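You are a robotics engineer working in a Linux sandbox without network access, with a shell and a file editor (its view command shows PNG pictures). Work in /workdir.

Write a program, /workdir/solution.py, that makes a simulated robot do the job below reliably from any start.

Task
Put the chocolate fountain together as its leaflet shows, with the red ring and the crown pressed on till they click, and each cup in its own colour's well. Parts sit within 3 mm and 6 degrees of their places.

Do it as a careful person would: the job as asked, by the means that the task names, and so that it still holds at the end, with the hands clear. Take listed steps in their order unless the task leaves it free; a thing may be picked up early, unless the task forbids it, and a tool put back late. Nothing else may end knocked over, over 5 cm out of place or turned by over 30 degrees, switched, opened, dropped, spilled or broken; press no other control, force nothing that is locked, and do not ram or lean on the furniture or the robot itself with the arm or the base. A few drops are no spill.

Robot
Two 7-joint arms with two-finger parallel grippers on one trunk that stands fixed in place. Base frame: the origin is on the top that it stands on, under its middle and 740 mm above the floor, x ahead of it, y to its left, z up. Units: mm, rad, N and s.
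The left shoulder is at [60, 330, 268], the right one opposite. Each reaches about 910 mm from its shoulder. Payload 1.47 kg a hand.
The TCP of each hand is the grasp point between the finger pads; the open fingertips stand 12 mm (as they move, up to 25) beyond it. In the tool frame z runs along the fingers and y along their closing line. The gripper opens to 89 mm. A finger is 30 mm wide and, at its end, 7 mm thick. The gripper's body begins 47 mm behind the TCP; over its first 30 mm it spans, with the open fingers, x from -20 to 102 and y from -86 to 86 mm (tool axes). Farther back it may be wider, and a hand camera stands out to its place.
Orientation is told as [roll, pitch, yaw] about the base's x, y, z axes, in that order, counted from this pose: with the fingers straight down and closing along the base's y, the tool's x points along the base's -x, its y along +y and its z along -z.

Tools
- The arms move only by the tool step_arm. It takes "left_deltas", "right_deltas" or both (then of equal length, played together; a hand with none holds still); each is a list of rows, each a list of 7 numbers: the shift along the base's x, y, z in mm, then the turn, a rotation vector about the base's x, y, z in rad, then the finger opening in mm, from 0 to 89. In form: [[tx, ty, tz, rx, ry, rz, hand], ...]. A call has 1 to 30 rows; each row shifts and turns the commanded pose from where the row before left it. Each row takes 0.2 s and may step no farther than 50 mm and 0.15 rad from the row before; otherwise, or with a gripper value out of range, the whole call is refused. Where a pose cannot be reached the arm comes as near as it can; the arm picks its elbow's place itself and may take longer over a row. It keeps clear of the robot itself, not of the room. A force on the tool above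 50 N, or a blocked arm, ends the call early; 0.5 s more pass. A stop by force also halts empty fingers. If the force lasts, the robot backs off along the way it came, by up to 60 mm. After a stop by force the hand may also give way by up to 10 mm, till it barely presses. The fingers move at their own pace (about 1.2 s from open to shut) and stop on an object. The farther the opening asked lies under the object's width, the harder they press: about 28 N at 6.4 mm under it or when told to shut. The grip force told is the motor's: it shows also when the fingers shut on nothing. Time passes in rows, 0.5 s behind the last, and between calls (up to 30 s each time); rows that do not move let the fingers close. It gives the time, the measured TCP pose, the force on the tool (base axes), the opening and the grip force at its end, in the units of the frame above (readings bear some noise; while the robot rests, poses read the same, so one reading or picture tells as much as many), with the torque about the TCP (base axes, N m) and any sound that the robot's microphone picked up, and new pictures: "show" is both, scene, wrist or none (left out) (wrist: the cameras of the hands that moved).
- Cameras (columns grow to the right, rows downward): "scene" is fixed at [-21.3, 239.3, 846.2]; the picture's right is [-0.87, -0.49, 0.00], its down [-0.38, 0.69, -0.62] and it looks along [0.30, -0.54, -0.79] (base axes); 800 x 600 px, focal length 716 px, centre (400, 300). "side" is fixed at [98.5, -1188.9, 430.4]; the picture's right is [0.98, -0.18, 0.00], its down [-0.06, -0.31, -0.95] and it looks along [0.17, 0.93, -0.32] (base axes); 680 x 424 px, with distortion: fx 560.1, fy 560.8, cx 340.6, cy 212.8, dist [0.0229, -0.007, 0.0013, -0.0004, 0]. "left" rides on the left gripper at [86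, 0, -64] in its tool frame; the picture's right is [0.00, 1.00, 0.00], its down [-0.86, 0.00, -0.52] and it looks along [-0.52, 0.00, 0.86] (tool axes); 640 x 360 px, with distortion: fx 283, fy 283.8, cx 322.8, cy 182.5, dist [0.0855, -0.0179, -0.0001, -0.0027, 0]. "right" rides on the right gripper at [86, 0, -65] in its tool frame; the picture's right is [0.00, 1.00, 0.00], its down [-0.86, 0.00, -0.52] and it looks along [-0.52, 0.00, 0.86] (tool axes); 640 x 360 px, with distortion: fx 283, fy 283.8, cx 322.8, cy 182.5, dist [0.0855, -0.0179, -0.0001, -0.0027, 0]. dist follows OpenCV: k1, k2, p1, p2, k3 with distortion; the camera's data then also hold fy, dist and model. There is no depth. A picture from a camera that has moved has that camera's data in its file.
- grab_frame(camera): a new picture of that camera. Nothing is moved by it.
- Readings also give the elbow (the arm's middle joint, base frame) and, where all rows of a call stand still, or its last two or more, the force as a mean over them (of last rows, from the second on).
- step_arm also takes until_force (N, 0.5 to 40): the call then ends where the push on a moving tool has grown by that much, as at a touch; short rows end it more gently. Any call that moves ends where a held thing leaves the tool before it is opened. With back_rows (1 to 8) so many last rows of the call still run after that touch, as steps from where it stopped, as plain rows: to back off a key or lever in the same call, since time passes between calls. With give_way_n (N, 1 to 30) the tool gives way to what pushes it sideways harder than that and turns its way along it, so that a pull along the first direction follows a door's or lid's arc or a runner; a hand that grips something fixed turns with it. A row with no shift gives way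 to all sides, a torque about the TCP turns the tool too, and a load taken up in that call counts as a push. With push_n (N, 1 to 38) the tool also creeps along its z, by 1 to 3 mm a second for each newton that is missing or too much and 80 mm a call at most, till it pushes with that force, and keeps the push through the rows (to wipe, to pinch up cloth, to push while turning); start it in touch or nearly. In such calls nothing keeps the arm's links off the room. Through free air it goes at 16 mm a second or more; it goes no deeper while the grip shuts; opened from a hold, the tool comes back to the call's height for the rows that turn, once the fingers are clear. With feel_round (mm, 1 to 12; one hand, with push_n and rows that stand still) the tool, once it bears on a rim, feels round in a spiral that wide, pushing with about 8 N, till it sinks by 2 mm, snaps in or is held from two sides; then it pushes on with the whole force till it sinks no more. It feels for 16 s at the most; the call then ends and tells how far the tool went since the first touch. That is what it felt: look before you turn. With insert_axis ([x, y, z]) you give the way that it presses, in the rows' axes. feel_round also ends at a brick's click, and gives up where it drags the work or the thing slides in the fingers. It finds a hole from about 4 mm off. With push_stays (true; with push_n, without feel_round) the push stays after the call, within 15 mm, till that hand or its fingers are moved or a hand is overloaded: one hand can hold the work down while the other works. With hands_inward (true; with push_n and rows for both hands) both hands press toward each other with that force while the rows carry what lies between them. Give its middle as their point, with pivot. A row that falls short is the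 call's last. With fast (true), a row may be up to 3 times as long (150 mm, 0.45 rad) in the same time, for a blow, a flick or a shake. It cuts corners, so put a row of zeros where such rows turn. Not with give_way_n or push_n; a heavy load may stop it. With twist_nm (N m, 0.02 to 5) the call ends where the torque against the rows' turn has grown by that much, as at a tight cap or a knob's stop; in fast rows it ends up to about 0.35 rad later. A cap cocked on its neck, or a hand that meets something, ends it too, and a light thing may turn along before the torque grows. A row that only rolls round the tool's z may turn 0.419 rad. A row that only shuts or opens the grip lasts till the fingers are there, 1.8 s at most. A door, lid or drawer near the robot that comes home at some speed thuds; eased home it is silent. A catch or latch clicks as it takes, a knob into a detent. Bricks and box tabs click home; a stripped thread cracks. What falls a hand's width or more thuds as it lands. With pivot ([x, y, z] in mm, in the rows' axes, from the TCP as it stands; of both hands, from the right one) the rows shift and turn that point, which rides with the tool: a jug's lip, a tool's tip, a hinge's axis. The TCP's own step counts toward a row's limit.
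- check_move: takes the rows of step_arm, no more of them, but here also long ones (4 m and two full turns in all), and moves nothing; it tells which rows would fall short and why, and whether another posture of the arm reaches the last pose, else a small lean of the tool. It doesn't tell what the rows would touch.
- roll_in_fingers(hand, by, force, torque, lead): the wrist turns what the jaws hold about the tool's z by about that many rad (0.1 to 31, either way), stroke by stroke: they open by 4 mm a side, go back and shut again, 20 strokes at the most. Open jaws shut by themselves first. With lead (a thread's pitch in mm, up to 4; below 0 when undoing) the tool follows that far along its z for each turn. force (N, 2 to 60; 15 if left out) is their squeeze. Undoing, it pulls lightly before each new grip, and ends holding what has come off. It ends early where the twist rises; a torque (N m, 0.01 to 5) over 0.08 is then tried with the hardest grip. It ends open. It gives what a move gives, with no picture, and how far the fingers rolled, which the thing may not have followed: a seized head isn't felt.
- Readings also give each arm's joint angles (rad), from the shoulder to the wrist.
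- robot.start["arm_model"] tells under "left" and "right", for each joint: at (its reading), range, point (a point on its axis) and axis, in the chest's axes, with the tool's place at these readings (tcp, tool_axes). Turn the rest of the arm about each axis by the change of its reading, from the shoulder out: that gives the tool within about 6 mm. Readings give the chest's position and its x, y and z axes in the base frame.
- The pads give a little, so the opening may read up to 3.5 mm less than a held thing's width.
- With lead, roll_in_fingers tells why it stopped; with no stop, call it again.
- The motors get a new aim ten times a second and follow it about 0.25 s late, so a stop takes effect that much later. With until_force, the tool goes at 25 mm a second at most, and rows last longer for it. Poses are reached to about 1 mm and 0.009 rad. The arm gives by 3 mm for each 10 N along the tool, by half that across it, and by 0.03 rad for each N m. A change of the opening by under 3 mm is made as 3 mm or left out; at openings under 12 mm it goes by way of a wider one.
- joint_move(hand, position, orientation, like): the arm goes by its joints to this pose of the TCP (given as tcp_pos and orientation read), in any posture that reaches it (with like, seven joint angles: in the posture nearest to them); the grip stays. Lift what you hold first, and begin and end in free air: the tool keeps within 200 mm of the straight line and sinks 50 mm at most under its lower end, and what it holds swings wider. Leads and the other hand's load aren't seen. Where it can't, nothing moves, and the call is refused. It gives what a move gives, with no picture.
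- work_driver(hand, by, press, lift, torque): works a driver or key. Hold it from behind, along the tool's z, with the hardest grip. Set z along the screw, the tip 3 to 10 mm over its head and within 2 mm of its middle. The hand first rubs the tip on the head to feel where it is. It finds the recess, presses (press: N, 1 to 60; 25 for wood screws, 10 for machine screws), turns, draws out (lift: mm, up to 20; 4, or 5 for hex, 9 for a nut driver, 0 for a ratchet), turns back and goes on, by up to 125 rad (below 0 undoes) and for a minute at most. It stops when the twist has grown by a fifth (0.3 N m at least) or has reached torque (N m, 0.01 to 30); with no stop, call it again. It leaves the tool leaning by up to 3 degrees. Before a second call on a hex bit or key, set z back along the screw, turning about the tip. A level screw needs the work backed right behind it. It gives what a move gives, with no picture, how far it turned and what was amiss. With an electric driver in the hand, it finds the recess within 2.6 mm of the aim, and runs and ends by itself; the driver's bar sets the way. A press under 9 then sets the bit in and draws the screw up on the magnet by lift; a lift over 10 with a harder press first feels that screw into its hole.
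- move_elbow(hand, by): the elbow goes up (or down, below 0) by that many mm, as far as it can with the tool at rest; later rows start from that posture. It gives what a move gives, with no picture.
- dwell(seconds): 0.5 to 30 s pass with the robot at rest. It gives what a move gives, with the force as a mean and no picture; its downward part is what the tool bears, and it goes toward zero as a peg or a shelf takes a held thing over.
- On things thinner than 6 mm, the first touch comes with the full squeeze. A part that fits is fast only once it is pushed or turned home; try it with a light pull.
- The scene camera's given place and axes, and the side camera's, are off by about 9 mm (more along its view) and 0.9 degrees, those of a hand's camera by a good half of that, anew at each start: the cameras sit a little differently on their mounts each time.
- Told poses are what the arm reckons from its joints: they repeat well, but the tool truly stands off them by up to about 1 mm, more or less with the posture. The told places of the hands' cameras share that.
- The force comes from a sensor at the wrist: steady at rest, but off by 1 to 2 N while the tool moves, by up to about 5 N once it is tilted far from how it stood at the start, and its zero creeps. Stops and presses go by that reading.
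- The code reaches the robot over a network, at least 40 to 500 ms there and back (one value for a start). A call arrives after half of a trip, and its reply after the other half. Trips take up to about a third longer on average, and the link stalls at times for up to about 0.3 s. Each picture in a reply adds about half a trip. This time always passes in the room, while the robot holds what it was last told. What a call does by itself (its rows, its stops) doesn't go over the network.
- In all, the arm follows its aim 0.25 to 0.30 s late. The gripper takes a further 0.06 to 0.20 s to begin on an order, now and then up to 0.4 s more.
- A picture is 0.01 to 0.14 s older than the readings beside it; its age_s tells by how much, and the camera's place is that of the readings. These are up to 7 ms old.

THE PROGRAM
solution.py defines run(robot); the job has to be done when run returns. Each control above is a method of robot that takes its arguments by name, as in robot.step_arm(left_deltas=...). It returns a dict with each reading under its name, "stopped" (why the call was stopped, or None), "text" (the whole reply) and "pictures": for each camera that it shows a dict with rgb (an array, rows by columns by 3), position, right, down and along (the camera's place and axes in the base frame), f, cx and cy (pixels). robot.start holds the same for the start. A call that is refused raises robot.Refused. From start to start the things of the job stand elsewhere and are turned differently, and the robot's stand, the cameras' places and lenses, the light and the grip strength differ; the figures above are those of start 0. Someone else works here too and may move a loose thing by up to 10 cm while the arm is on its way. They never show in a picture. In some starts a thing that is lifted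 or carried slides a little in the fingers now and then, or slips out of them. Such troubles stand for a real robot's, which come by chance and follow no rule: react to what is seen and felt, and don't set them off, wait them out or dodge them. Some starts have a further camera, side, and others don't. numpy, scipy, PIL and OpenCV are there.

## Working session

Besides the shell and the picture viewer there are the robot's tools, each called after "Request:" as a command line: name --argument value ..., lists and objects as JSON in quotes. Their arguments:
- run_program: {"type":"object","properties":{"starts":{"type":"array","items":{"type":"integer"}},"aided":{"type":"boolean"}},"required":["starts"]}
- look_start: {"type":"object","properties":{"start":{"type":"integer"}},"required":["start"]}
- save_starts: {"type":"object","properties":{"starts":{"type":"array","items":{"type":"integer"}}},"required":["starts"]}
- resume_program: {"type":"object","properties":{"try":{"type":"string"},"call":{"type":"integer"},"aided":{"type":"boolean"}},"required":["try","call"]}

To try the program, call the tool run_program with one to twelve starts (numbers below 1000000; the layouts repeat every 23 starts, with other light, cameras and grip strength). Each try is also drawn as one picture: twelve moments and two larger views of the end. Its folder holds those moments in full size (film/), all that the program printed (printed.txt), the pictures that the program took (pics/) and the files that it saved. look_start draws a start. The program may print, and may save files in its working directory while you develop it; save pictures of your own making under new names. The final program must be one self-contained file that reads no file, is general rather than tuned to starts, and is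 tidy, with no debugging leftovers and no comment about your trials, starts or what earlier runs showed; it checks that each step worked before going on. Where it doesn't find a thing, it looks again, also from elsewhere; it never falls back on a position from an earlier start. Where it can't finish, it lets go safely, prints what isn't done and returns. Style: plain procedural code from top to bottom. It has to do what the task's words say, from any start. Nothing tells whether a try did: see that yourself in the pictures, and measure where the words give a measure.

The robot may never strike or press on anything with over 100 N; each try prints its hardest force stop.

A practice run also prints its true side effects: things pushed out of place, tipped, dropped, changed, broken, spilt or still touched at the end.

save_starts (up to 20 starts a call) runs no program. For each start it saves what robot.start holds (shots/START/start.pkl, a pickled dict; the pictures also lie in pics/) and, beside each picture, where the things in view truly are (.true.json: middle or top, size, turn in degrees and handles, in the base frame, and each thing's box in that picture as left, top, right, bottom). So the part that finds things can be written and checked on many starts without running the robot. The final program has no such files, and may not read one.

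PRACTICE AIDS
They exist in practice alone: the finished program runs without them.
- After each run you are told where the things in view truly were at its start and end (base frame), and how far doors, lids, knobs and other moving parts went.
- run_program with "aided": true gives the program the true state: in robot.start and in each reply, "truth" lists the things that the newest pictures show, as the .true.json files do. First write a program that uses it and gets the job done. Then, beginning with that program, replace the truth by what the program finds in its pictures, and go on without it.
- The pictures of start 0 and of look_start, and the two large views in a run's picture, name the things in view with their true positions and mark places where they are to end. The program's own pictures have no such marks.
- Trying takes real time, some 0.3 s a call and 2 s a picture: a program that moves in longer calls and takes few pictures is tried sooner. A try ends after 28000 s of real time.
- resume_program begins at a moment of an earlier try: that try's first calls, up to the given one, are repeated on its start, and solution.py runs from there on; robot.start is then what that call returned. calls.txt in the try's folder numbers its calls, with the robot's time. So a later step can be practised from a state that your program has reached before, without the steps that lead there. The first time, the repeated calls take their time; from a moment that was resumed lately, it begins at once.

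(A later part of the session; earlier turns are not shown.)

View /tmp/sheet.png

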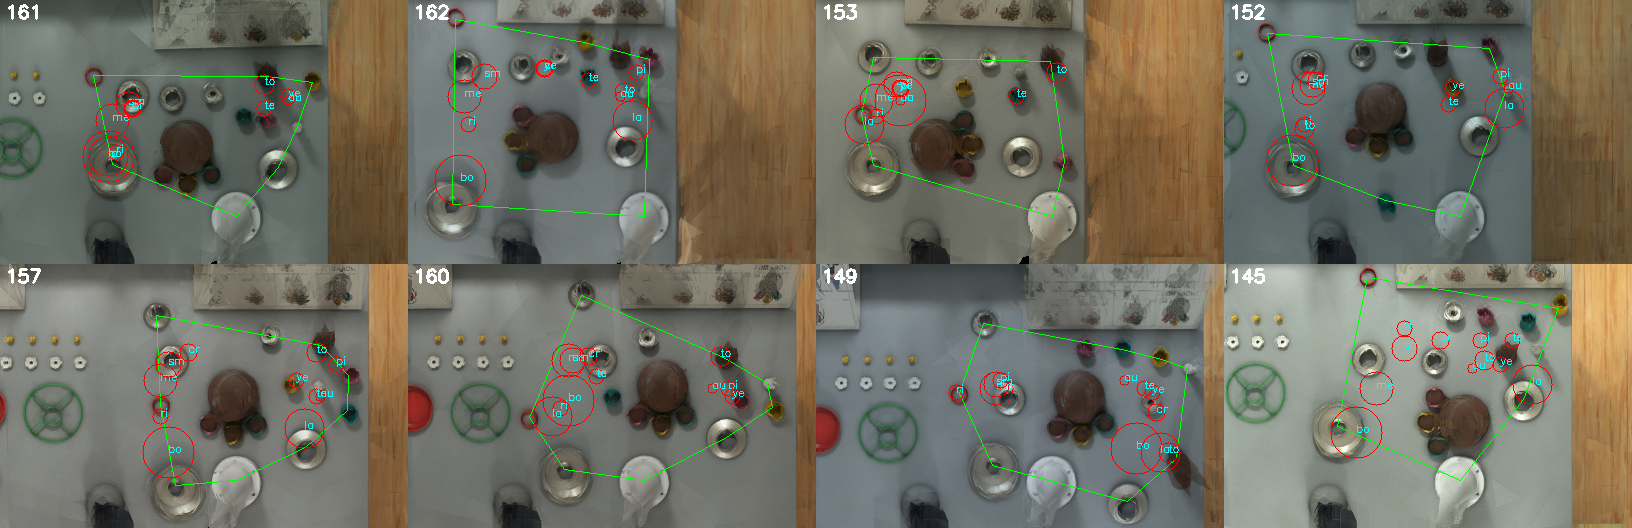

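```bash
cd /workdir && ls runs | tail -15 && wc -l src/*.py solution.py
```

```text
031_start149
031_start150
031_start151
032_start152
032_start153
032_start154
032_start155
032_start156
032_start157
032_start158
032_start159
032_start160
032_start161
032_start162
032_start163
   372 src/a_motion.py
   521 src/b_vision.py
   766 src/c_job.py
   112 src/d_exp.py
  1611 solution.py
  3382 total
```

```bash
cd /workdir && cat src/c_job.py
```

```text
from b_vision import *  # DEV
from devlog import *  # DEV


# ---------------------------------------------------------------- looking

POLE = (-20, 0, 70, 900)
CAMERA = np.array([86, 0, -65])
# Places of the hand camera, 400 mm up, with the way that it faces; between them they show the whole table.
LOOKOUTS = [(220, -620, 90), (380, -620, 90), (300, -540, 60), (300, -300, 60), (380, -460, 150), (220, 100, 270),
            (300, 180, 270), (380, 100, 270), (300, -60, 300), (220, -460, 270), (380, -140, 0), (220, -220, 60)]
STACK = ["bowl", "ring", "auger", "tower", "large tier", "medium tier", "small tier", "crown"]
YAWS = turn(2, np.radians(np.arange(0, 360, 10)))


def look(robot):
    play(robot, rows_for(np.zeros(3), np.zeros(3), state["opening"], 1), show="wrist")
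    reading = state["reading"]
    record(reading)  # DEV
    return make_view(reading["pictures"]["right"], *tool_pose(), reading["right_gripper_width"])


def obstacles(*leave_out):
    things = {**state["loose"], "base": state["base"]}
    return [POLE] + [cylinder for name, place in things.items() if name not in leave_out and place is not None
                     for cylinder in cylinders_of(name, place)]


def fountain_top():
    return max(top for _, _, _, top in cylinders_of("base", state["base"]))


def not_fitted():
    return [name for name in STACK + CUPS if name not in state["fitted"]]


def rise(robot, height):
    """Goes straight up; a stop that only tells of a changed load does not end the move."""
    goal = tool_pose()[0] + height * UP
    return move_to(robot, goal, step=15) or move_to(robot, goal, step=5)


def rise_clear(robot, level=200):
    """Takes the hand straight up above everything that stands on the table."""
    if tool_pose()[0][2] < level - 10:
        rise(robot, level - tool_pose()[0][2])


def views_of_table(robot):
    """Pictures from all the look-outs, shifted anew each time; parts as tall as the tower may stand anywhere."""
    rise_clear(robot)
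    set_opening(robot, 0)
    cylinders, views = obstacles() + [(250, -250, 900, 140)], []
    aside, shift = np.radians([0, 15, -15, 30, -30]), 30 * min(state["surveys"], 1) * heading(2.4 * state["surveys"])
    for x, y, facing in LOOKOUTS:
        axes = turn(2, np.radians(facing) + aside) @ turn(1, 0.35) @ FINGERS_DOWN
        if go_to_any(robot, axes, shift + [x, y, 400] - axes @ CAMERA, 0, cylinders, 10 * np.abs(aside)):
            views.append(look(robot))
    return views


def views_of_fountain(robot):
    """Close pictures of the fountain from three sides."""
    rise_clear(robot)
    set_opening(robot, 60)
    views, points = [], np.tile(state["base"][0] + (fountain_top() + 85) * UP, (12, 1))
    for axes in np.split(YAWS @ FINGERS_DOWN, 3):
        if go_to_any(robot, axes, points, 60, obstacles(), np.abs(np.arange(12) - 5.5)):
            views.append(look(robot))
    return views


def survey(robot):
    """Finds the base, the leaflet and the parts that are not yet fitted; returns its pictures if it found the base."""
    views = views_of_table(robot)
    if len(views) < 2:
        return []
    state["surveys"] += 1
    state["table colour"] = table_colour(views)
    base = state["base"]
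    if base is None or rate(views, "base", base, 12)[0] < 0.5:
        base = find_base(views)
    note_sightings(views, "base", base, 16)
    calibrate()
    quality, base = rate(views, "base", base, 12)
    if quality < 0.5:
        return []
    state["base"] = base
    state["loose"] = find_parts(views, not_fitted(), cylinders_of("base", base) + [(*SHOULDER["right"][:2], 60, 0)])
    for name, place in state["loose"].items():
        note_sightings(views, name, place, 5)
    calibrate()
    if not state["wells"]:
        state["wells"] = match_wells(views, base)
        stands = [SHOULDER["right"], base[0]] + [place[0] for place in state["loose"].values()]
        state["ground"] = cv2.convexHull(np.float32(stands)[:, :2].copy())
        (x, y, _), _, _ = find_leaflet(views)[0]
        state["leaflets"] = [(x - 5, y, LEAFLET[1] + 10), (x - 5, y + 1000, 400)]
    note("survey", len(views), quality, base[0], base[2], state["leaflets"][0], mount())  # DEV
    note("      ", *[f"{n[:2]} {p[0][0]:.0f},{p[0][1]:.0f} {max(q for q, r, m in state['rated'] if m == n):.2f}{'' if is_upright(p) else ' LYING' if is_lying(p) else ' INVERTED'}" for n, p in state["loose"].items()])  # DEV
    return views


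def study_base(robot):
    """Measures the base's place from close by, which also settles the camera's calibration; returns the pictures."""
    views = views_of_fountain(robot)
    note_sightings(views, "base", state["base"], 8)
    calibrate()
    state["base"] = fit(views, "base", state["base"], span_for("base", state["base"], 8))[0]
    note("study", len(views), state["base"][0], state["base"][2], mount())  # DEV
    return views


def see_fountain(view):
    """Brings the fountain's place up to date; tells whether it shows near where it was, or is hidden there."""
    if len(expected_edges(view, "base", state["base"])[0]) < 80:
        return True
    place, share = fit_sparingly(view, "base", state["base"], [[2, 2, 0, 0, 0, 0.015], [8, 8, 0, 0, 0, 0.05]])
    note("   fountain", share, place[0] - state["base"][0], place[2] - state["base"][2])  # DEV
    if share > 0.4:
        state["base"] = place
    return share > 0.4


def is_seated(views, name):
    """Whether the pictures show a part on its seat; one that stands too high or upside down is noted as loose."""
    seat = state["base"][0] + seat_of(name, state["base"][2])
    place, shares = fit(views, name, upright(seat), [1.5, 1.5, 25, 0, 0, np.pi * (name == "auger")])
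    quality, over = quality_of(views, name, place, shares), place[0][2] - seat[2]
    note("   seated", quality, place[0] - seat)  # DEV
    place = pointed_rightly(views, name, place)
    if quality > 0.52 and over > (4 if is_upright(place) else -6):
        state["loose"][name] = place
    return quality > 0.4 and -6 < over <= 4 and is_upright(place)


# ---------------------------------------------------------------- holding and carrying

# The width between the pads, and the height of the fingertips over the part's foot.
GRASP = {"base": (34, 55), "bowl": (42, 6), "ring": (44, 1.5), "auger": (25.6, 55), "tower": (40.7, 88),
         "large tier": (54.5, 17), "medium tier": (48.5, 16.5), "small tier": (43, 16.5), "crown": (49.5, 6),
         "cup": (40, 13)}
# How far a part may be from its place in the fingers: if it has stayed, slid down, or slid and tipped.
SLIDES = [[1, 1, 0, 0, 0, 0.1], [1.5, 1.5, 12, 0, 0, 0.4], [6, 2, 12, 0.05, 0.25, 0.4]]
CARRY_HEIGHTS = np.arange(50, 330, 15)


def width_of(name):
    return GRASP[shape_of(name)][0]


def opening_to_let_go(name):
    """The auger gets more room than the rest, so that the pads cannot hook under its flights."""
    return width_of(name) + (26 if name == "auger" else 8)


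def hold_for(name, lean):
    """The place of a part in the tool's frame when the hand takes it at this lean."""
    width, tips = GRASP[shape_of(name)]
    axes = (turn(1, lean) @ FINGERS_DOWN).T
    return tip_reach(width) * UP - (tips + 15 * abs(np.sin(lean))) * axes[:, 2], axes, 0.0


def tool_for(point, yaw):
    """The tool's pose that brings the held part's foot upright to this point."""
    axes = yaw @ state["hold"][1].T
    return point - axes @ state["hold"][0], axes


def held_place():
    tcp, axes = tool_pose()
    return tcp + axes @ state["hold"][0], axes @ state["hold"][1], state["hold"][2]


def gripping():
    """Whether anything at all is squeezed between the fingers."""
    reading = state["reading"]
    return reading["right_finger_force"] > 5 and reading["right_gripper_width"] > state["opening"] + 1


def holding(name):
    return abs(state["reading"]["right_gripper_width"] + 1.5 - width_of(name)) < 4


def see_held(view, name, spans):
    """Brings the held part's place in the fingers up to date; tells whether it shows there."""
    spans = np.array(spans) * [shows_top(view, name, held_place()), 1, 1, 1, 1, name == "auger"]
    (origin, part_axes, spin), share = fit_sparingly(view, name, held_place(), spans)
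    tcp, axes = tool_pose()
    note("   held", share, (origin - held_place()[0]) @ part_axes, (held_place()[1].T @ part_axes)[0, 2], state["reading"]["right_gripper_width"])  # DEV
    if share > 0.35:
        state["hold"] = (origin - tcp) @ axes, axes.T @ part_axes, spin
    return share > 0.35


def behind_load(view, name):
    """The view with what the held part covers marked as hidden."""
    origin, axes, _ = held_place()
    rims = [(r + 3) * heading(np.arange(0, 6.2, 0.2)) + z * UP for r, z in SECTION[shape_of(name)]]
    return dict(view, load=origin + np.vstack(rims) @ axes.T)


def load_balls(name):
    """Balls round the held part, in the tool's frame."""
    balls = [(*((r - 6) * heading(angle) + z * UP), 7) for r, z in SECTION[shape_of(name)] if r > 10
             for angle in np.arange(0, 6.2, 0.78)]
    return carried(np.array(balls), *state["hold"][:2])


def table_station(name, point):
    """A part's place on the table, the least and greatest height over it, the opening, and what is in the way."""
    hover = max(height_of(name) - GRASP[shape_of(name)][1] + 50, 100)
    return point, 0, hover, width_of(name) + state["spare opening"], obstacles(name)


def free_spot(name, near, failed):
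    """A point with room for this part and the hand, well inside the stretch of table on which parts were seen."""
    points = np.array([(x, y, 0) for x in range(130, 450, 10) for y in range(-650, 150, 10)], float)
    inset = np.array([cv2.pointPolygonTest(state["ground"], (x, y), True) for x, y, _ in points])
    room = gap_to_room(np.c_[points, 0 * points[:, 0]][:, None], obstacles(name) + failed)
    room -= max(SECTION[shape_of(name)])[0]
    from_column = np.linalg.norm((points - SHOULDER["right"])[:, :2], axis=1)
    merit = np.minimum(room, 80) + 0.5 * np.minimum(from_column, 280) + 0.4 * np.minimum(inset, 80)
    merit -= 0.1 * np.linalg.norm(points - near, axis=1) + 300 * (room < 10) + 1000 * (inset < -10)
    return points[np.argmax(merit)]


def seat_station(name):
    """The same for a part's seat. Where the palm would meet the fountain's top, the part is let go that much higher."""
    seat, opening = state["base"][0] + seat_of(name, state["base"][2]), opening_to_let_go(name)
    if name in CUPS:
        return seat, 0, 90, opening, [c for c in obstacles(name) if np.hypot(*(seat[:2] - c[:2])) > 5]
    origin, axes, _ = state["hold"]
    palm = (np.array([[-20, 0, -47], [20, 0, -47]]) - origin) @ axes[:, 2]
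    top = fountain_top() - seat[2]
    return seat, max(top + 3 - palm.min(), 0), top + 40, opening, obstacles(name, "base")


def resting_yaws():
    """The ways for the held part to be put down: upright, or on its side if the hand holds it upside down."""
    fingers = state["hold"][1][2]
    return YAWS if fingers[2] < 0 else YAWS @ turn(1, np.copysign(np.pi / 2, fingers[0]))


def resting_station(name, near, failed=()):
    """The station at which to put the held part down on the table."""
    height = 0 if resting_yaws() is YAWS else LYING_RADIUS[shape_of(name)]
    return table_station(name, free_spot(name, near, list(failed)) + height * UP)


def plan_station(point, low, high, opening, cylinders, yaws=None):
    """Ways to move the hold up and down at a station: postures at the top, with their yaws, clearances and costs."""
    yaws = resting_yaws() if yaws is None else yaws
    tcp, axes = tool_for(point, yaws)
    lines = tcp[:, None] + np.linspace(low, high, 4)[:, None] * UP
    q, index, gap, cost = free_postures(axes, lines, opening, cylinders, state["shunned"])
    return q, yaws[index], gap, cost


def shun(yaw):
    """Makes the planner avoid this yaw and those near it."""
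    state["shunned"] = state["shunned"] + 12 * (YAWS[:, :, 1] @ yaw[:, 1] > 0.8)


def carry_path(name, start, end):
    """Postures and tool poses that take a part upright and low between two postures, over bare table for choice."""
    cylinders, load, along = obstacles(name), load_balls(name), np.linspace(0, 1, 21)
    q = np.linspace(start, end, len(along))
    origins, frames = link_frames(q)
    column = SHOULDER["right"] * [1, 1, 0]
    x, y, z = (origins[:, 7] + frames[:, 7] @ state["hold"][0] - column).T
    turned = frames[:, 7] @ state["hold"][1]
    if turned[[0, -1], 2, 2].min() < 0.7:
        return None
    yaw = np.unwrap(np.arctan2(turned[:, 1, 0] - turned[:, 0, 1], turned[:, 0, 0] + turned[:, 1, 1]))
    radius, bearing, yaw = (v[0] + along * (v[-1] - v[0]) for v in (np.hypot(x, y), np.arctan2(y, x), yaw))
    ways = []
    for bulge in (0, 50, -50, 100, -100, 150):
        points = column + (radius + bulge * np.sin(np.pi * along))[:, None] * heading(bearing)
        tcp, axes = tool_for(points, turn(2, yaw))
        raised = tcp[:, None] + CARRY_HEIGHTS[:, None] * UP
        gaps = hand_clearance(raised, axes[:, None], width_of(name), cylinders, load)
        needed = np.maximum(((gaps < 15) * (CARRY_HEIGHTS + 15)).max(1), np.where(along < 1, CARRY_HEIGHTS[0], z[-1]))
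        heights = (needed - 600 * np.maximum(np.abs(along[:, None] - along) - along[1], 0)).max(1)
        over_things = gap_to_room(carried(load, tcp, axes), cylinders) < 8
        if heights.max() <= CARRY_HEIGHTS[-1]:
            risk = np.linalg.norm(np.diff(points, axis=0), axis=1) @ (50 + heights + 150 * over_things)[1:]
            ways.append((risk, tcp + heights[:, None] * UP, axes))
    for _, tcp, axes in sorted(ways, key=first):
        path, reached = follow(q, tcp, axes)
        smooth = reached.all() and np.abs(np.diff(path, axis=0)).max() < 0.4
        if smooth and arm_clearance(path, width_of(name), cylinders, load).min() > 0:
            return path, tcp, axes
    return None


def plan_carry(name, starts, costs, station):
    """The best carry from one of these postures to a station, or None if there is no room at either end.

    Returns the index of its start, its last posture with that one's yaw and clearance, and its upright path if any."""
    ends, yaws, gaps, end_costs = plan_station(*station)
    cost = joint_distance(starts[:, None], ends) + costs[:, None] + end_costs
    fallback = None
    for _ in range(8 if cost.size else 0):
        i, j = np.unravel_index(np.argmin(cost), cost.shape)
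        plan = i, ends[j], yaws[j], gaps[j], carry_path(name, starts[i], ends[j])
        if plan[4] is not None:
            return plan
        fallback = fallback or plan
        cost += 20 * np.outer(joint_distance(starts, starts[i]) < 2.5, joint_distance(ends, ends[j]) < 2.5)
    return fallback


def plan_grasp(name, point):
    """Chooses a hold that leaves room to take, carry and fit a part; returns the posture and yaw over it, or None."""
    leans = (0.7, 0.5, 0.85, -0.7, -0.5, -0.85, 0.3, 0) if name in CUPS else (0, 0.2, -0.2, 0.35, -0.35)
    choices = []
    for rank, lean in enumerate(leans):
< truncated lines 319-412 >
...ool_for(place[0] + height * UP, yaw), step=4, until_force=6):
            note("   blocked", held_place()[0])  # DEV
            state["spare opening"] = 7
            shun(yaw)
            return None
    if settle_at(robot, *tool_for(place[0], yaw)):
        return place
    note("   short", held_place()[0])  # DEV
    shun(yaw)
    return None


def grasp(robot, name, place):
    """Takes hold of a part; tells whether it is in the fingers."""
    plan = plan_grasp(name, place[0]) if is_upright(place) else plan_turning_grasp(name, place)
    if plan is None:
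        state["spare opening"] = 7
        state["loose"].pop(name, None)
        return False
    (posture, yaw), (point, _, hover, opening, _) = plan, table_station(name, place[0])
    set_opening(robot, opening)
    if not (travel(robot, posture, obstacles()) and settle_at(robot, *tool_for(point + hover * UP, yaw))):
        note("   not reached", state["reading"]["stopped"])  # DEV
        shun(yaw)
        return False
    state["loose"].pop(name, None)
    place = go_down_to(robot, name, place, yaw)
    if place is not None:
        set_opening(robot, width_of(name) - 9)
        if holding(name):
            turned = place[1].T @ yaw
            state["hold"] = (*state["hold"][:2], place[2] - np.arctan2(turned[1, 0], turned[0, 0]))
            see_held(look(robot), name, [[3, 2, 0, 0, 0, 0.3]])
            return True
        note("   no grip", state["reading"]["right_gripper_width"])  # DEV
        set_opening(robot, opening)
    rise(robot, point[2] + hover - held_place()[0][2])
    return False


# ---------------------------------------------------------------- fitting a part

# The parts that click, each with the opening that sets the fingertips on its rim.
CLICKING = {"ring": 28, "crown": 38}


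def force():
    return np.array(state["reading"]["right_force"], float) - state["free force"]


def note_free_force():
    state["free force"] = np.array(state["reading"]["right_force"], float)


def clicked():
    return "snap" in state["heard"]


def lower(robot, point, yaw):
    """Lowers the held part's foot to the point, or till it touches something; tells whether it touched."""
    height = held_place()[0][2] - point[2]
    for over in np.linspace(height, 0, int(abs(height) / 30) + 2)[1:]:
        if not move_to(robot, *tool_for(point + over * UP, yaw), step=2, until_force=5):
            return True
    return False


def press(robot, limit, depth, keep_place=0.0):
    """Presses down in small steps and gives way sideways, till a click, the force limit or the depth; eases off."""
    start, lost = tool_pose()[0], 0
    for _ in range(int(0.7 * limit + depth)):
        back, push = start - tool_pose()[0], force()[2]
        if clicked() or push > limit or back[2] > depth:
            break
        aside = np.clip(0.1 * force()[:2] + keep_place * back[:2], -1, 1)
        ran = play(robot, rows_for(np.r_[aside, -1.2 - 0.3 * lost], np.zeros(3), state["opening"], 2))
        lost = 0 if ran else max(push - force()[2], 0)
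        trace.append(force().round().astype(int).tolist())  # DEV
    note("   pressed", tool_pose()[0] - start, state["heard"], len(trace), trace[-4:], state["reading"]["right_gripper_width"]); trace.clear()  # DEV
    for _ in range(3):
        if force()[2] > 3:
            play(robot, rows_for(0.3 * force()[2] * UP, np.zeros(3), state["opening"], 2))


def feel_for_hole(robot):
    rows = [[0, 0, 0, 0, 0, 0, float(state["opening"])]] * 5
    play(robot, rows, push_n=10, feel_round=4, insert_axis=[0, 0, -1])
    note("   felt", held_place()[0])  # DEV


def work_home(robot, name, seat, low, yaw):
    """Lowers the held part onto its seat, and feels for the way where it catches; tells whether it got there."""
    aim = seat + (low if low > 0 else -5) * UP
    twists = [0.22, 0.22, -0.66, -0.22] if name == "auger" else []
    for remedy in twists + ["press", "press", "feel"] + twists + ["press", None]:
        touched = lower(robot, aim, yaw)
        over = held_place()[0][2] - seat[2] - low
        note("   lowered", touched, held_place()[0] - seat, state["heard"])  # DEV
        if not holding(name):
            return False
        if not touched:
            return over < 5
        if over < 3 or clicked():
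            if low == 0:
                press(robot, 25 if name in CLICKING and not 4000 <= START < 5000 else 7, 3)  # DEV
                # FINAL press(robot, 25 if name in CLICKING else 7, 3)
            return True
        if remedy == "press":
            press(robot, 10, 3)
            aim[:2] = held_place()[0][:2]
        elif remedy == "feel":
            feel_for_hole(robot)
            aim[:2] = held_place()[0][:2]
        elif remedy:
            rise(robot, 3)
            yaw = turn(2, remedy) @ yaw
            move_to(robot, *tool_for(held_place()[0], yaw))
    return False


def centre_on_pin(robot):
    """Turns the seated auger to both ends of its play on the hex pin, and leaves it halfway between them."""
    rise(robot, 1)
    pivot, ends = (held_place()[0] - tool_pose()[0]).tolist(), []
    for way in (1, -1):
        play(robot, [[0, 0, 0, 0, 0, 0.016 * way, float(state["opening"])]] * 30, twist_nm=0.06, pivot=pivot)
        ends.append(tool_pose()[1])
    back = Rotation.from_matrix(ends[0] @ ends[1].T).as_rotvec()[2] / 2
    note("   play", np.degrees(2 * back))  # DEV
    play(robot, rows_for(np.zeros(3), back * UP, state["opening"], 2), pivot=pivot)


def press_till_click(robot, name):
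    """Presses on a seated part's upper rim with the fingertips, each time from another side, till it clicks."""
    opening = CLICKING[name]
    for _ in range(4):
        if clicked():
            break
        point = state["base"][0] + (SEAT[name] + height_of(name)) * UP
        state["hold"] = tip_reach(opening) * UP, FINGERS_DOWN, 0.0
        rise(robot, point[2] + 30 - held_place()[0][2])
        set_opening(robot, opening)
        postures_over, yaws, _, costs = plan_station(point, 0, 30, opening, obstacles("base"))
        if not len(costs):
            break
        best = np.argmin(costs + 3 * joint_distance(postures_over, joints()))
        shun(yaws[best])
        if joint_distance(postures_over[best], joints()) > 0.5 and not travel(robot, postures_over[best], obstacles()):
            continue
        settle_at(robot, *tool_for(point + 30 * UP, yaws[best]))
        see_fountain(look(robot))
        point[:2] = state["base"][0][:2]
        settle_at(robot, *tool_for(point + 14 * UP, yaws[best]))
        note_free_force()
        lower(robot, point - 3 * UP, yaws[best])
        press(robot, 42, held_place()[0][2] - point[2] + 6, keep_place=0.6)
        if gripping():
            let_go(robot, name)


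def insert(robot, name):
    """Takes the held part to its seat; tells whether it got there. If not, the hand is clear of the fountain."""
    yaw = carry(robot, name, seat_station(name))
    if yaw is None:
        return False
    for nearer in (50, 60) if name in CUPS else (28, 30):
        view = look(robot)
        if not (holding(name) and see_held(view, name, SLIDES) and see_fountain(behind_load(view, name))):
            break
        seat, low, high, _, _ = seat_station(name)
        settle_at(robot, *tool_for(seat + (high - nearer) * UP, yaw))
    else:
        note_free_force()
        state["heard"] = ""
        if work_home(robot, name, seat, low, yaw):
            return True
    seat, _, high, _, _ = seat_station(name)
    rise(robot, seat[2] + high - held_place()[0][2])
    shun(yaw)
    return False


def let_go(robot, name):
    """Opens the fingers and lifts them clear of the part."""
    set_opening(robot, opening_to_let_go(name))
    rise(robot, max(height_of(name) - GRASP[shape_of(name)][1] + 30, 80))


def set_down_here(robot):
    """Lowers whatever is in the fingers till it rests on something, and lets it go."""
    if gripping():
        move_to(robot, tool_pose()[0] * [1, 1, 0] + 25 * UP, step=4, until_force=5)
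        set_opening(robot, min(state["reading"]["right_gripper_width"] + 10, 89))
        rise(robot, 100)


def put_down(robot, name):
    """Puts the held part on a free spot of the table; failing that, sets it down where it is."""
    failed = []
    while gripping() and len(failed) < 4:
        station = resting_station(name, held_place()[0], failed)
        point, yaw = station[0], carry(robot, name, station)
        if yaw is not None and gripping():
            for height in (40, 15):
                see_held(look(robot), name, SLIDES)
                settle_at(robot, *tool_for(point + height * UP, yaw))
            if lower(robot, point - 10 * UP, yaw):
                note("   put down", held_place()[0])  # DEV
                let_go(robot, name)
                return
            note("   no touch", held_place()[0])  # DEV
            rise(robot, 70)
        failed.append((*point[:2], 10, 0))
    set_down_here(robot)


def fit_part(robot, name):
    """Takes a part and puts it on its seat; tells whether it is seen there. One that isn't upright is only turned."""
    place = state["loose"][name]
    if not grasp(robot, name, place):
        print(f"The {name} was not taken; trying again")
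        return False
    state["shunned"] = np.zeros(len(YAWS))
    if not is_upright(place):
        print(f"The {name} is not upright; turning it")
        rise(robot, 100)
        put_down(robot, name)
        return False
    if not any(holding(name) and insert(robot, name) for _ in range(2)):
        print(f"The {name} did not go in; putting it down" if gripping() else f"The {name} left the fingers")
        put_down(robot, name)
        return False
    if name == "auger":
        centre_on_pin(robot)
    let_go(robot, name)
    return is_seated([look(robot)], name)


# ---------------------------------------------------------------- the job

WELL_ROOM = 155


def distances_from_column(origin, spin):
    wells = origin[..., None, :] + WELL_RADIUS * heading(np.asarray(spin)[..., None] + WELL_ANGLES)
    return wells, np.linalg.norm((wells - SHOULDER["right"])[..., :2], axis=-1)


def roomier_stand():
    """A small shift and turn of the base that leaves the hand room between the wells and the arm's column."""
    origin, _, spin = state["base"]
    shifts = np.arange(-44, 45, 2)
    x, y, turned = (a.ravel() for a in np.meshgrid(shifts, shifts, np.linspace(-0.44, 0.44, 23)))
    middles = origin + np.stack([x, y, 0 * x], 1)
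    wells, distances = distances_from_column(middles, spin + turned)
    bulk_moved = np.linalg.norm(middles - origin + 27 * (heading(spin + turned) - heading(spin)), axis=1)
    cost = (np.maximum(WELL_ROOM - distances, 0) ** 2).sum(1) + np.hypot(x, y) + 40 * np.abs(turned)
    cost += 1e6 * (np.maximum(np.hypot(x, y), bulk_moved) > 44)
    for cx, cy, radius, _ in obstacles("base"):
        gap = np.minimum(np.hypot(middles[:, 0] - cx, middles[:, 1] - cy) - 66,
                         np.hypot(wells[..., 0] - cx, wells[..., 1] - cy).min(1) - 24) - radius
        cost += 0.5 * np.maximum(35 - gap, 0) ** 2 + 1e6 * (gap < 8)
    best, staying = np.argmin(cost), np.argmin(np.hypot(x, y) + np.abs(turned))
    note("stand", distances[staying], distances[best], x[best], y[best], turned[best])  # DEV
    return (middles[best], turned[best]) if cost[best] < cost[staying] - 60 else None


def make_room(robot):
    """Slides the base a little by its boss, with half its weight taken, if its wells are too near the arm."""
    state["spare opening"] = 16
    for _ in range(3):
        stand = roomier_stand()
        if stand is None:
            return
        if grasp(robot, "base", state["base"]):
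            break
        survey(robot)
        study_base(robot)
    else:
        return
    note_free_force()
    axes = tool_pose()[1]
    play(robot, rows_for(2.4 * UP, np.zeros(3), state["opening"], 2))
    play(robot, rows_for(stand[0] - held_place()[0] * [1, 1, 0], stand[1] * UP, state["opening"], 2), until_force=15)
    note("   slid", force(), state["reading"]["stopped"])  # DEV
    play(robot, rows_for(np.clip([0.15, 0.15, 0.3] * force(), -4, 4), np.zeros(3), state["opening"], 2))
    set_opening(robot, 50)
    turned = Rotation.from_matrix(tool_pose()[1] @ axes.T).as_rotvec()[2]
    state["base"] = upright(held_place()[0] * [1, 1, 0], state["base"][2] + turned)
    state["surveys"] += 1
    study_base(robot)


def cups_in_turn():
    """The cups, those first whose wells leave the hand least room."""
    distances = distances_from_column(state["base"][0], state["base"][2])[1] - [0, 20, 0]
    return sorted(CUPS, key=lambda cup: np.interp(state["wells"][cup], WELL_ANGLES, distances))


def do_step(robot, name):
    """Fits one part, and looks for it anew whenever it is not where it should be; tells whether it is home."""
    state["shunned"], state["heard"], state["spare opening"] = np.zeros(len(YAWS)), "", 16
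    for _ in range(13):
        if name in state["loose"]:
            seated = fit_part(robot, name)
        else:
            stand = state["base"][0]
            survey(robot)
            views = study_base(robot)
            if "bowl" in state["loose"] and np.linalg.norm(state["base"][0] - stand) > 15:
                print("The base has been moved")
                make_room(robot)
            seated = name not in state["loose"] and is_seated(views, name)
        if seated:
            state["fitted"].append(name)
            if name in CLICKING:
                press_till_click(robot, name)
                rise(robot, 60)
                if not clicked():
                    print(f"Not done: the {name} was not heard to click")
            return True
    return False


def assemble(robot):
    park_left_arm(robot)
    if not any(survey(robot) for _ in range(3)):
        print("The fountain's base was not found")
        return
    study_base(robot)
    make_room(robot)
    for name in STACK:
        if not do_step(robot, name):
            return
    placed = [cup for cup in cups_in_turn() if do_step(robot, cup)]
    views = study_base(robot)
    for cup in placed:
        if not is_seated(views, cup):
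            state["fitted"].remove(cup)
            do_step(robot, cup)


def run(robot):
    state.update(reading=robot.start, opening=89, heard="", leaflets=[(430, -150, 800)], mount=np.zeros(6),
                 sightings=[], surveys=0, base=None, wells={}, loose={}, fitted=[], shunned=np.zeros(len(YAWS)))
    try:
        (click_experiment if 4000 <= START < 5000 else assemble if START >= 5000 else lying_experiment if START >= 3000 else cup_experiment if START >= 2000 else experiment if START >= 1000 else assemble)(robot)  # DEV
        # FINAL assemble(robot)
    except robot.Refused as refusal:
        print("A move was refused:", refusal)
        set_down_here(robot)
    finally:  # DEV
        dump()  # DEV
    rise_clear(robot, 340)
    print("Not done: " + ", ".join(not_fitted()) if not_fitted() else "All parts are seen in their places")
```

```bash
cd /workdir && sed -n 315,415p src/c_job.py; cat src/d_exp.py | head -120
```

```text
    """Chooses a hold that leaves room to take, carry and fit a part; returns the posture and yaw over it, or None."""
    leans = (0.7, 0.5, 0.85, -0.7, -0.5, -0.85, 0.3, 0) if name in CUPS else (0, 0.2, -0.2, 0.35, -0.35)
    choices = []
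    for rank, lean in enumerate(leans):
        state["hold"] = hold_for(name, lean)
        starts, yaws, gaps, costs = plan_station(*table_station(name, point))
        if not len(starts):
            continue
        costs = costs + 0.25 * joint_distance(starts, joints())
        i, room = np.argmin(costs), ENOUGH_ROOM
        if name != "base":
            plan = plan_carry(name, starts, costs, seat_station(name))
            if plan is None:
                continue
            i, room = plan[0], min(plan[3], ENOUGH_ROOM) - 10 * (plan[4] is None)
        choices.append((min(room, gaps[i], 10) - 0.4 * rank, lean, starts[i], yaws[i]))
        if min(room, gaps[i]) > 8:
            break
    if not choices:
        return None
    _, lean, posture, yaw = max(choices, key=first)
    state["hold"] = hold_for(name, lean)
    note(name, "lean", lean, _)  # DEV
    return posture, yaw


def plan_turning_grasp(name, place):
    """The same for a part that lies or stands upside down: the hand leans, so that it can give it a quarter turn."""
    choices, deeper = [], 9 if name in CUPS else 0
    for rank, lean in enumerate((-0.8, 0.8, -0.65, 0.65, -1, 1, -0.5, 0.5, -1.2, 1.2, -1.4, 1.4)):
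        origin, axes, spin = hold_for(name, lean)
        state["hold"] = origin - 7 * (abs(lean) - 0.8) * UP + deeper * axes[:, 2], axes, spin
        ways = place[1] @ turn(2, [0, np.pi])
        if not is_lying(place):
            state["hold"], ways = end_for_end(name, state["hold"]), YAWS @ place[1]
        q, yaws, gaps, costs = plan_station(*table_station(name, place[0]), ways)
        end_gaps = plan_station(*resting_station(name, place[0]))[2] if len(q) else []
        if len(end_gaps):
            best = np.argmin(costs + 0.25 * joint_distance(q, joints()))
            choices.append((min(gaps[best], max(end_gaps), 10) - 0.4 * rank, state["hold"], q[best], yaws[best]))
    if not choices:
        return None
    _, state["hold"], posture, yaw = max(choices, key=first)
    note(name, "lying lean", np.arcsin(state["hold"][1][0, 2]), _)  # DEV
    return posture, yaw


def follow_path(robot, path, tcp, axes):
    """Moves the tool slowly through these poses, and keeps the arm to the postures planned for them."""
    for part in np.array_split(np.arange(len(path)), 5):
        rows, (here, here_axes) = [], tool_pose()
        for k in part:
            spin = Rotation.from_matrix(axes[k] @ here_axes.T).as_rotvec()
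            rows += rows_for(tcp[k] - here, spin, state["opening"], 20)
            here, here_axes = tcp[k], axes[k]
        if not play(robot, rows):
            return False
        trace.append((round(float(np.abs(joints() - path[part[-1]]).max()), 2), round(float(np.linalg.norm(tool_pose()[0] - here))), round(float(held_place()[0][2]))))  # DEV
        if links_apart(joints(), path[part[-1]]) > 20:
            step_joints(robot, path[part[-1]])
        if state["reading"]["stopped"] or np.linalg.norm(tool_pose()[0] - here) > 10:
            return False
    return True


def carry(robot, name, station):
    """Takes the held part to the top of a station; returns the yaw at which it got there, or None."""
    plan = plan_carry(name, joints()[None], np.zeros(1), station)
    if plan is None:
        return None
    _, posture, yaw, _, path = plan
    if path is None:
        rise_clear(robot)
        arrived = gripping() and travel(robot, posture, obstacles(name), load_balls(name))
    else:
        arrived = follow_path(robot, *path)
    note("   carried", arrived, path is not None, plan[3], trace, state["reading"]["stopped"]); trace.clear()  # DEV
    if arrived and settle_at(robot, *tool_for(station[0] + station[2] * UP, yaw)):
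        return yaw
    shun(yaw)
    return None


def go_down_to(robot, name, place, yaw):
    """Lowers the open hand round a part, looking on the way; returns the part's place, or None if it has gone."""
    views = []
    for height in (20, 0):
        views.append(look(robot))
        quality, found = rate(views[-1:], name, place, 8)
        note("   seen", quality, found[0] - place[0])  # DEV
        if quality < least_quality(name, place) - 0.1:
            return None
        note_sightings(views[-1:], name, found, 2)
        calibrate()
        found = rate(views, name, place, 8)[1]
        place, yaw = found, found[1] @ place[1].T @ yaw
        settle_at(robot, *tool_for(place[0] + (held_place()[0][2] - place[0][2]) * UP, yaw))
        if not move_to(robot, *tool_for(place[0] + height * UP, yaw), step=4, until_force=6):
            note("   blocked", held_place()[0])  # DEV
            state["spare opening"] = 7
            shun(yaw)


import os
START = int(os.getcwd().split('start')[-1]) if 'start' in os.getcwd() else 0


def experiment(robot):
    state['spare opening'] = 16
    park_left_arm(robot); survey(robot); study_base(robot)
    names = ["tower", "auger", CUPS[START % 3]]
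    for name in names:
        for attempt in range(3):
            if name not in state["loose"]: survey(robot)
            if name in state["loose"] and grasp(robot, name, state["loose"][name]): break
        else: continue
        point = free_spot(name, held_place()[0], [])
        yaw = carry(robot, name, table_station(name, point))
        if yaw is None: put_down(robot, name); continue
        cup = name in CUPS
        for sign in ((-1 if state["hold"][1][2, 0] * -1 < 0 else 1,) if cup else (1, -1)):
            tilted = yaw @ turn(1, sign * (np.pi / 2 if cup else 0.75))
            if cup and tool_for(point, tilted)[1][2, 2] > 0: tilted = yaw @ turn(1, -sign * np.pi / 2)
            flat = tilted[:, 2] * [1, 1, 0] / np.linalg.norm(tilted[:2, 2])
            foot = point - 0.4 * height_of(name) * flat + (LYING_RADIUS[shape_of(name)] * (1.5 if cup else 0.7) + 3) * UP
            tcp, axes = tool_for(foot, tilted)
            q, ok = follow(joints()[None], tcp[None], axes[None])
            if ok[0] and arm_clearance(q, 50, obstacles(name))[0] > 0 and hand_clearance(tcp, axes, 50, obstacles(name)) > 0: break
        else:
            note("cannot topple", name); put_down(robot, name); continue
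        move_to(robot, tcp + 70 * UP, axes); move_to(robot, tcp, axes, step=5, until_force=8)
        set_opening(robot, width_of(name) + 20); rise(robot, 150)
        state["loose"][name] = (foot * [1, 1, 0] + 25 * UP, turn(2, np.arctan2(flat[1], flat[0])) @ turn(1, np.pi / 2), 0)
        note("toppled", name, foot, flat)
    survey(robot)
    for name in names:
        for attempt in range(2):
            state["shunned"] = np.zeros(len(YAWS))
            if name in state["loose"] and is_lying(state["loose"][name]):
                note("lying", name, state["loose"][name][0], state["loose"][name][1][:, 2] * 100)
                fit_part(robot, name)


def cup_experiment(robot):
    state['spare opening'] = 16
    park_left_arm(robot); survey(robot); study_base(robot)
    def turn_it(name, wrongly=False):
        state["shunned"] = np.zeros(len(YAWS))
        if name not in state["loose"]: return note("not found", name)
        if wrongly: state["loose"][name] = end_for_end(name, state["loose"][name])
        note("turning", name, wrongly, state["loose"][name][0], state["loose"][name][1][:, 2])
        fit_part(robot, name)
        if name not in state["loose"]: state["loose"][name] = upright(tool_pose()[0] * [1, 1, 0])
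    for name in CUPS: turn_it(name, True)
    survey(robot)
    for k, name in enumerate(CUPS):
        if name in state["loose"] and is_lying(state["loose"][name]): turn_it(name, k == START % 3)
    survey(robot)
    for name in CUPS:
        note("step", name, do_step(robot, name))


def lying_experiment(robot):
    global plan_grasp, resting_yaws
    state['spare opening'] = 16
    park_left_arm(robot); survey(robot); study_base(robot)
    keep = plan_grasp, resting_yaws
    def leaning(name, point):
        state["hold"] = hold_for(name, 1.0)
        q, yaws, gaps, costs = plan_station(*table_station(name, point))
        if not len(q): return None
        best = np.argmin(costs + 0.25 * joint_distance(q, joints())); return q[best], yaws[best]
    for name in ("bowl", "ring"): do_step(robot, name)
    plan_grasp = leaning
    ok = grasp(robot, "auger", state["loose"]["auger"])
    resting_yaws = lambda: YAWS @ turn(1, np.copysign(np.pi / 2, state["hold"][1][2][0]))
    if ok: rise(robot, 100); put_down(robot, "auger")
    plan_grasp, resting_yaws = keep
    note("laid down", ok)
    note("step", do_step(robot, "auger"))


def click_experiment(robot):
    park_left_arm(robot); survey(robot); study_base(robot)
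    for name in ("bowl", "ring", "auger"):
        if not do_step(robot, name): return
    state["fitted"].remove("auger")
    seat = state["base"][0] + 76 * UP
    yaw = tool_pose()[1] @ state["hold"][1]
    def auger_now():
        look(robot)
        t = [t for t in state["reading"].get("truth") or [] if "auger" in t["name"]]
        return t[0] if t else None
    for k in range(14):
        set_opening(robot, 45)
        settle_at(robot, *tool_for(seat + 60 * UP, yaw))
        lower(robot, seat, yaw); settle_at(robot, *tool_for(seat, yaw))
        set_opening(robot, 16.6)
        rise(robot, 15)
        twisted = turn(2, [0.3, -0.5, 0.1][k % 3]) @ yaw
        move_to(robot, *tool_for(seat + 15 * UP + np.r_[state["random"].normal(0, 0.6, 2), 0], twisted))
        note_free_force(); state["heard"] = ""
        if not work_home(robot, "auger", seat, 0, twisted): note("not home"); break
        centre_on_pin(robot)
        set_opening(robot, 33.6)
        a = auger_now() if k % 2 else None
        rise(robot, 97)
        b = auger_now()
        note("cycle", k, a and (a["centre"], a["tilt"]), b and (b["centre"], b["tilt"]))
        if not b or b["tilt"] > 10: return
    state["fitted"].append("auger")
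    for name in ("tower", "crown"):
        if not do_step(robot, name): return
```

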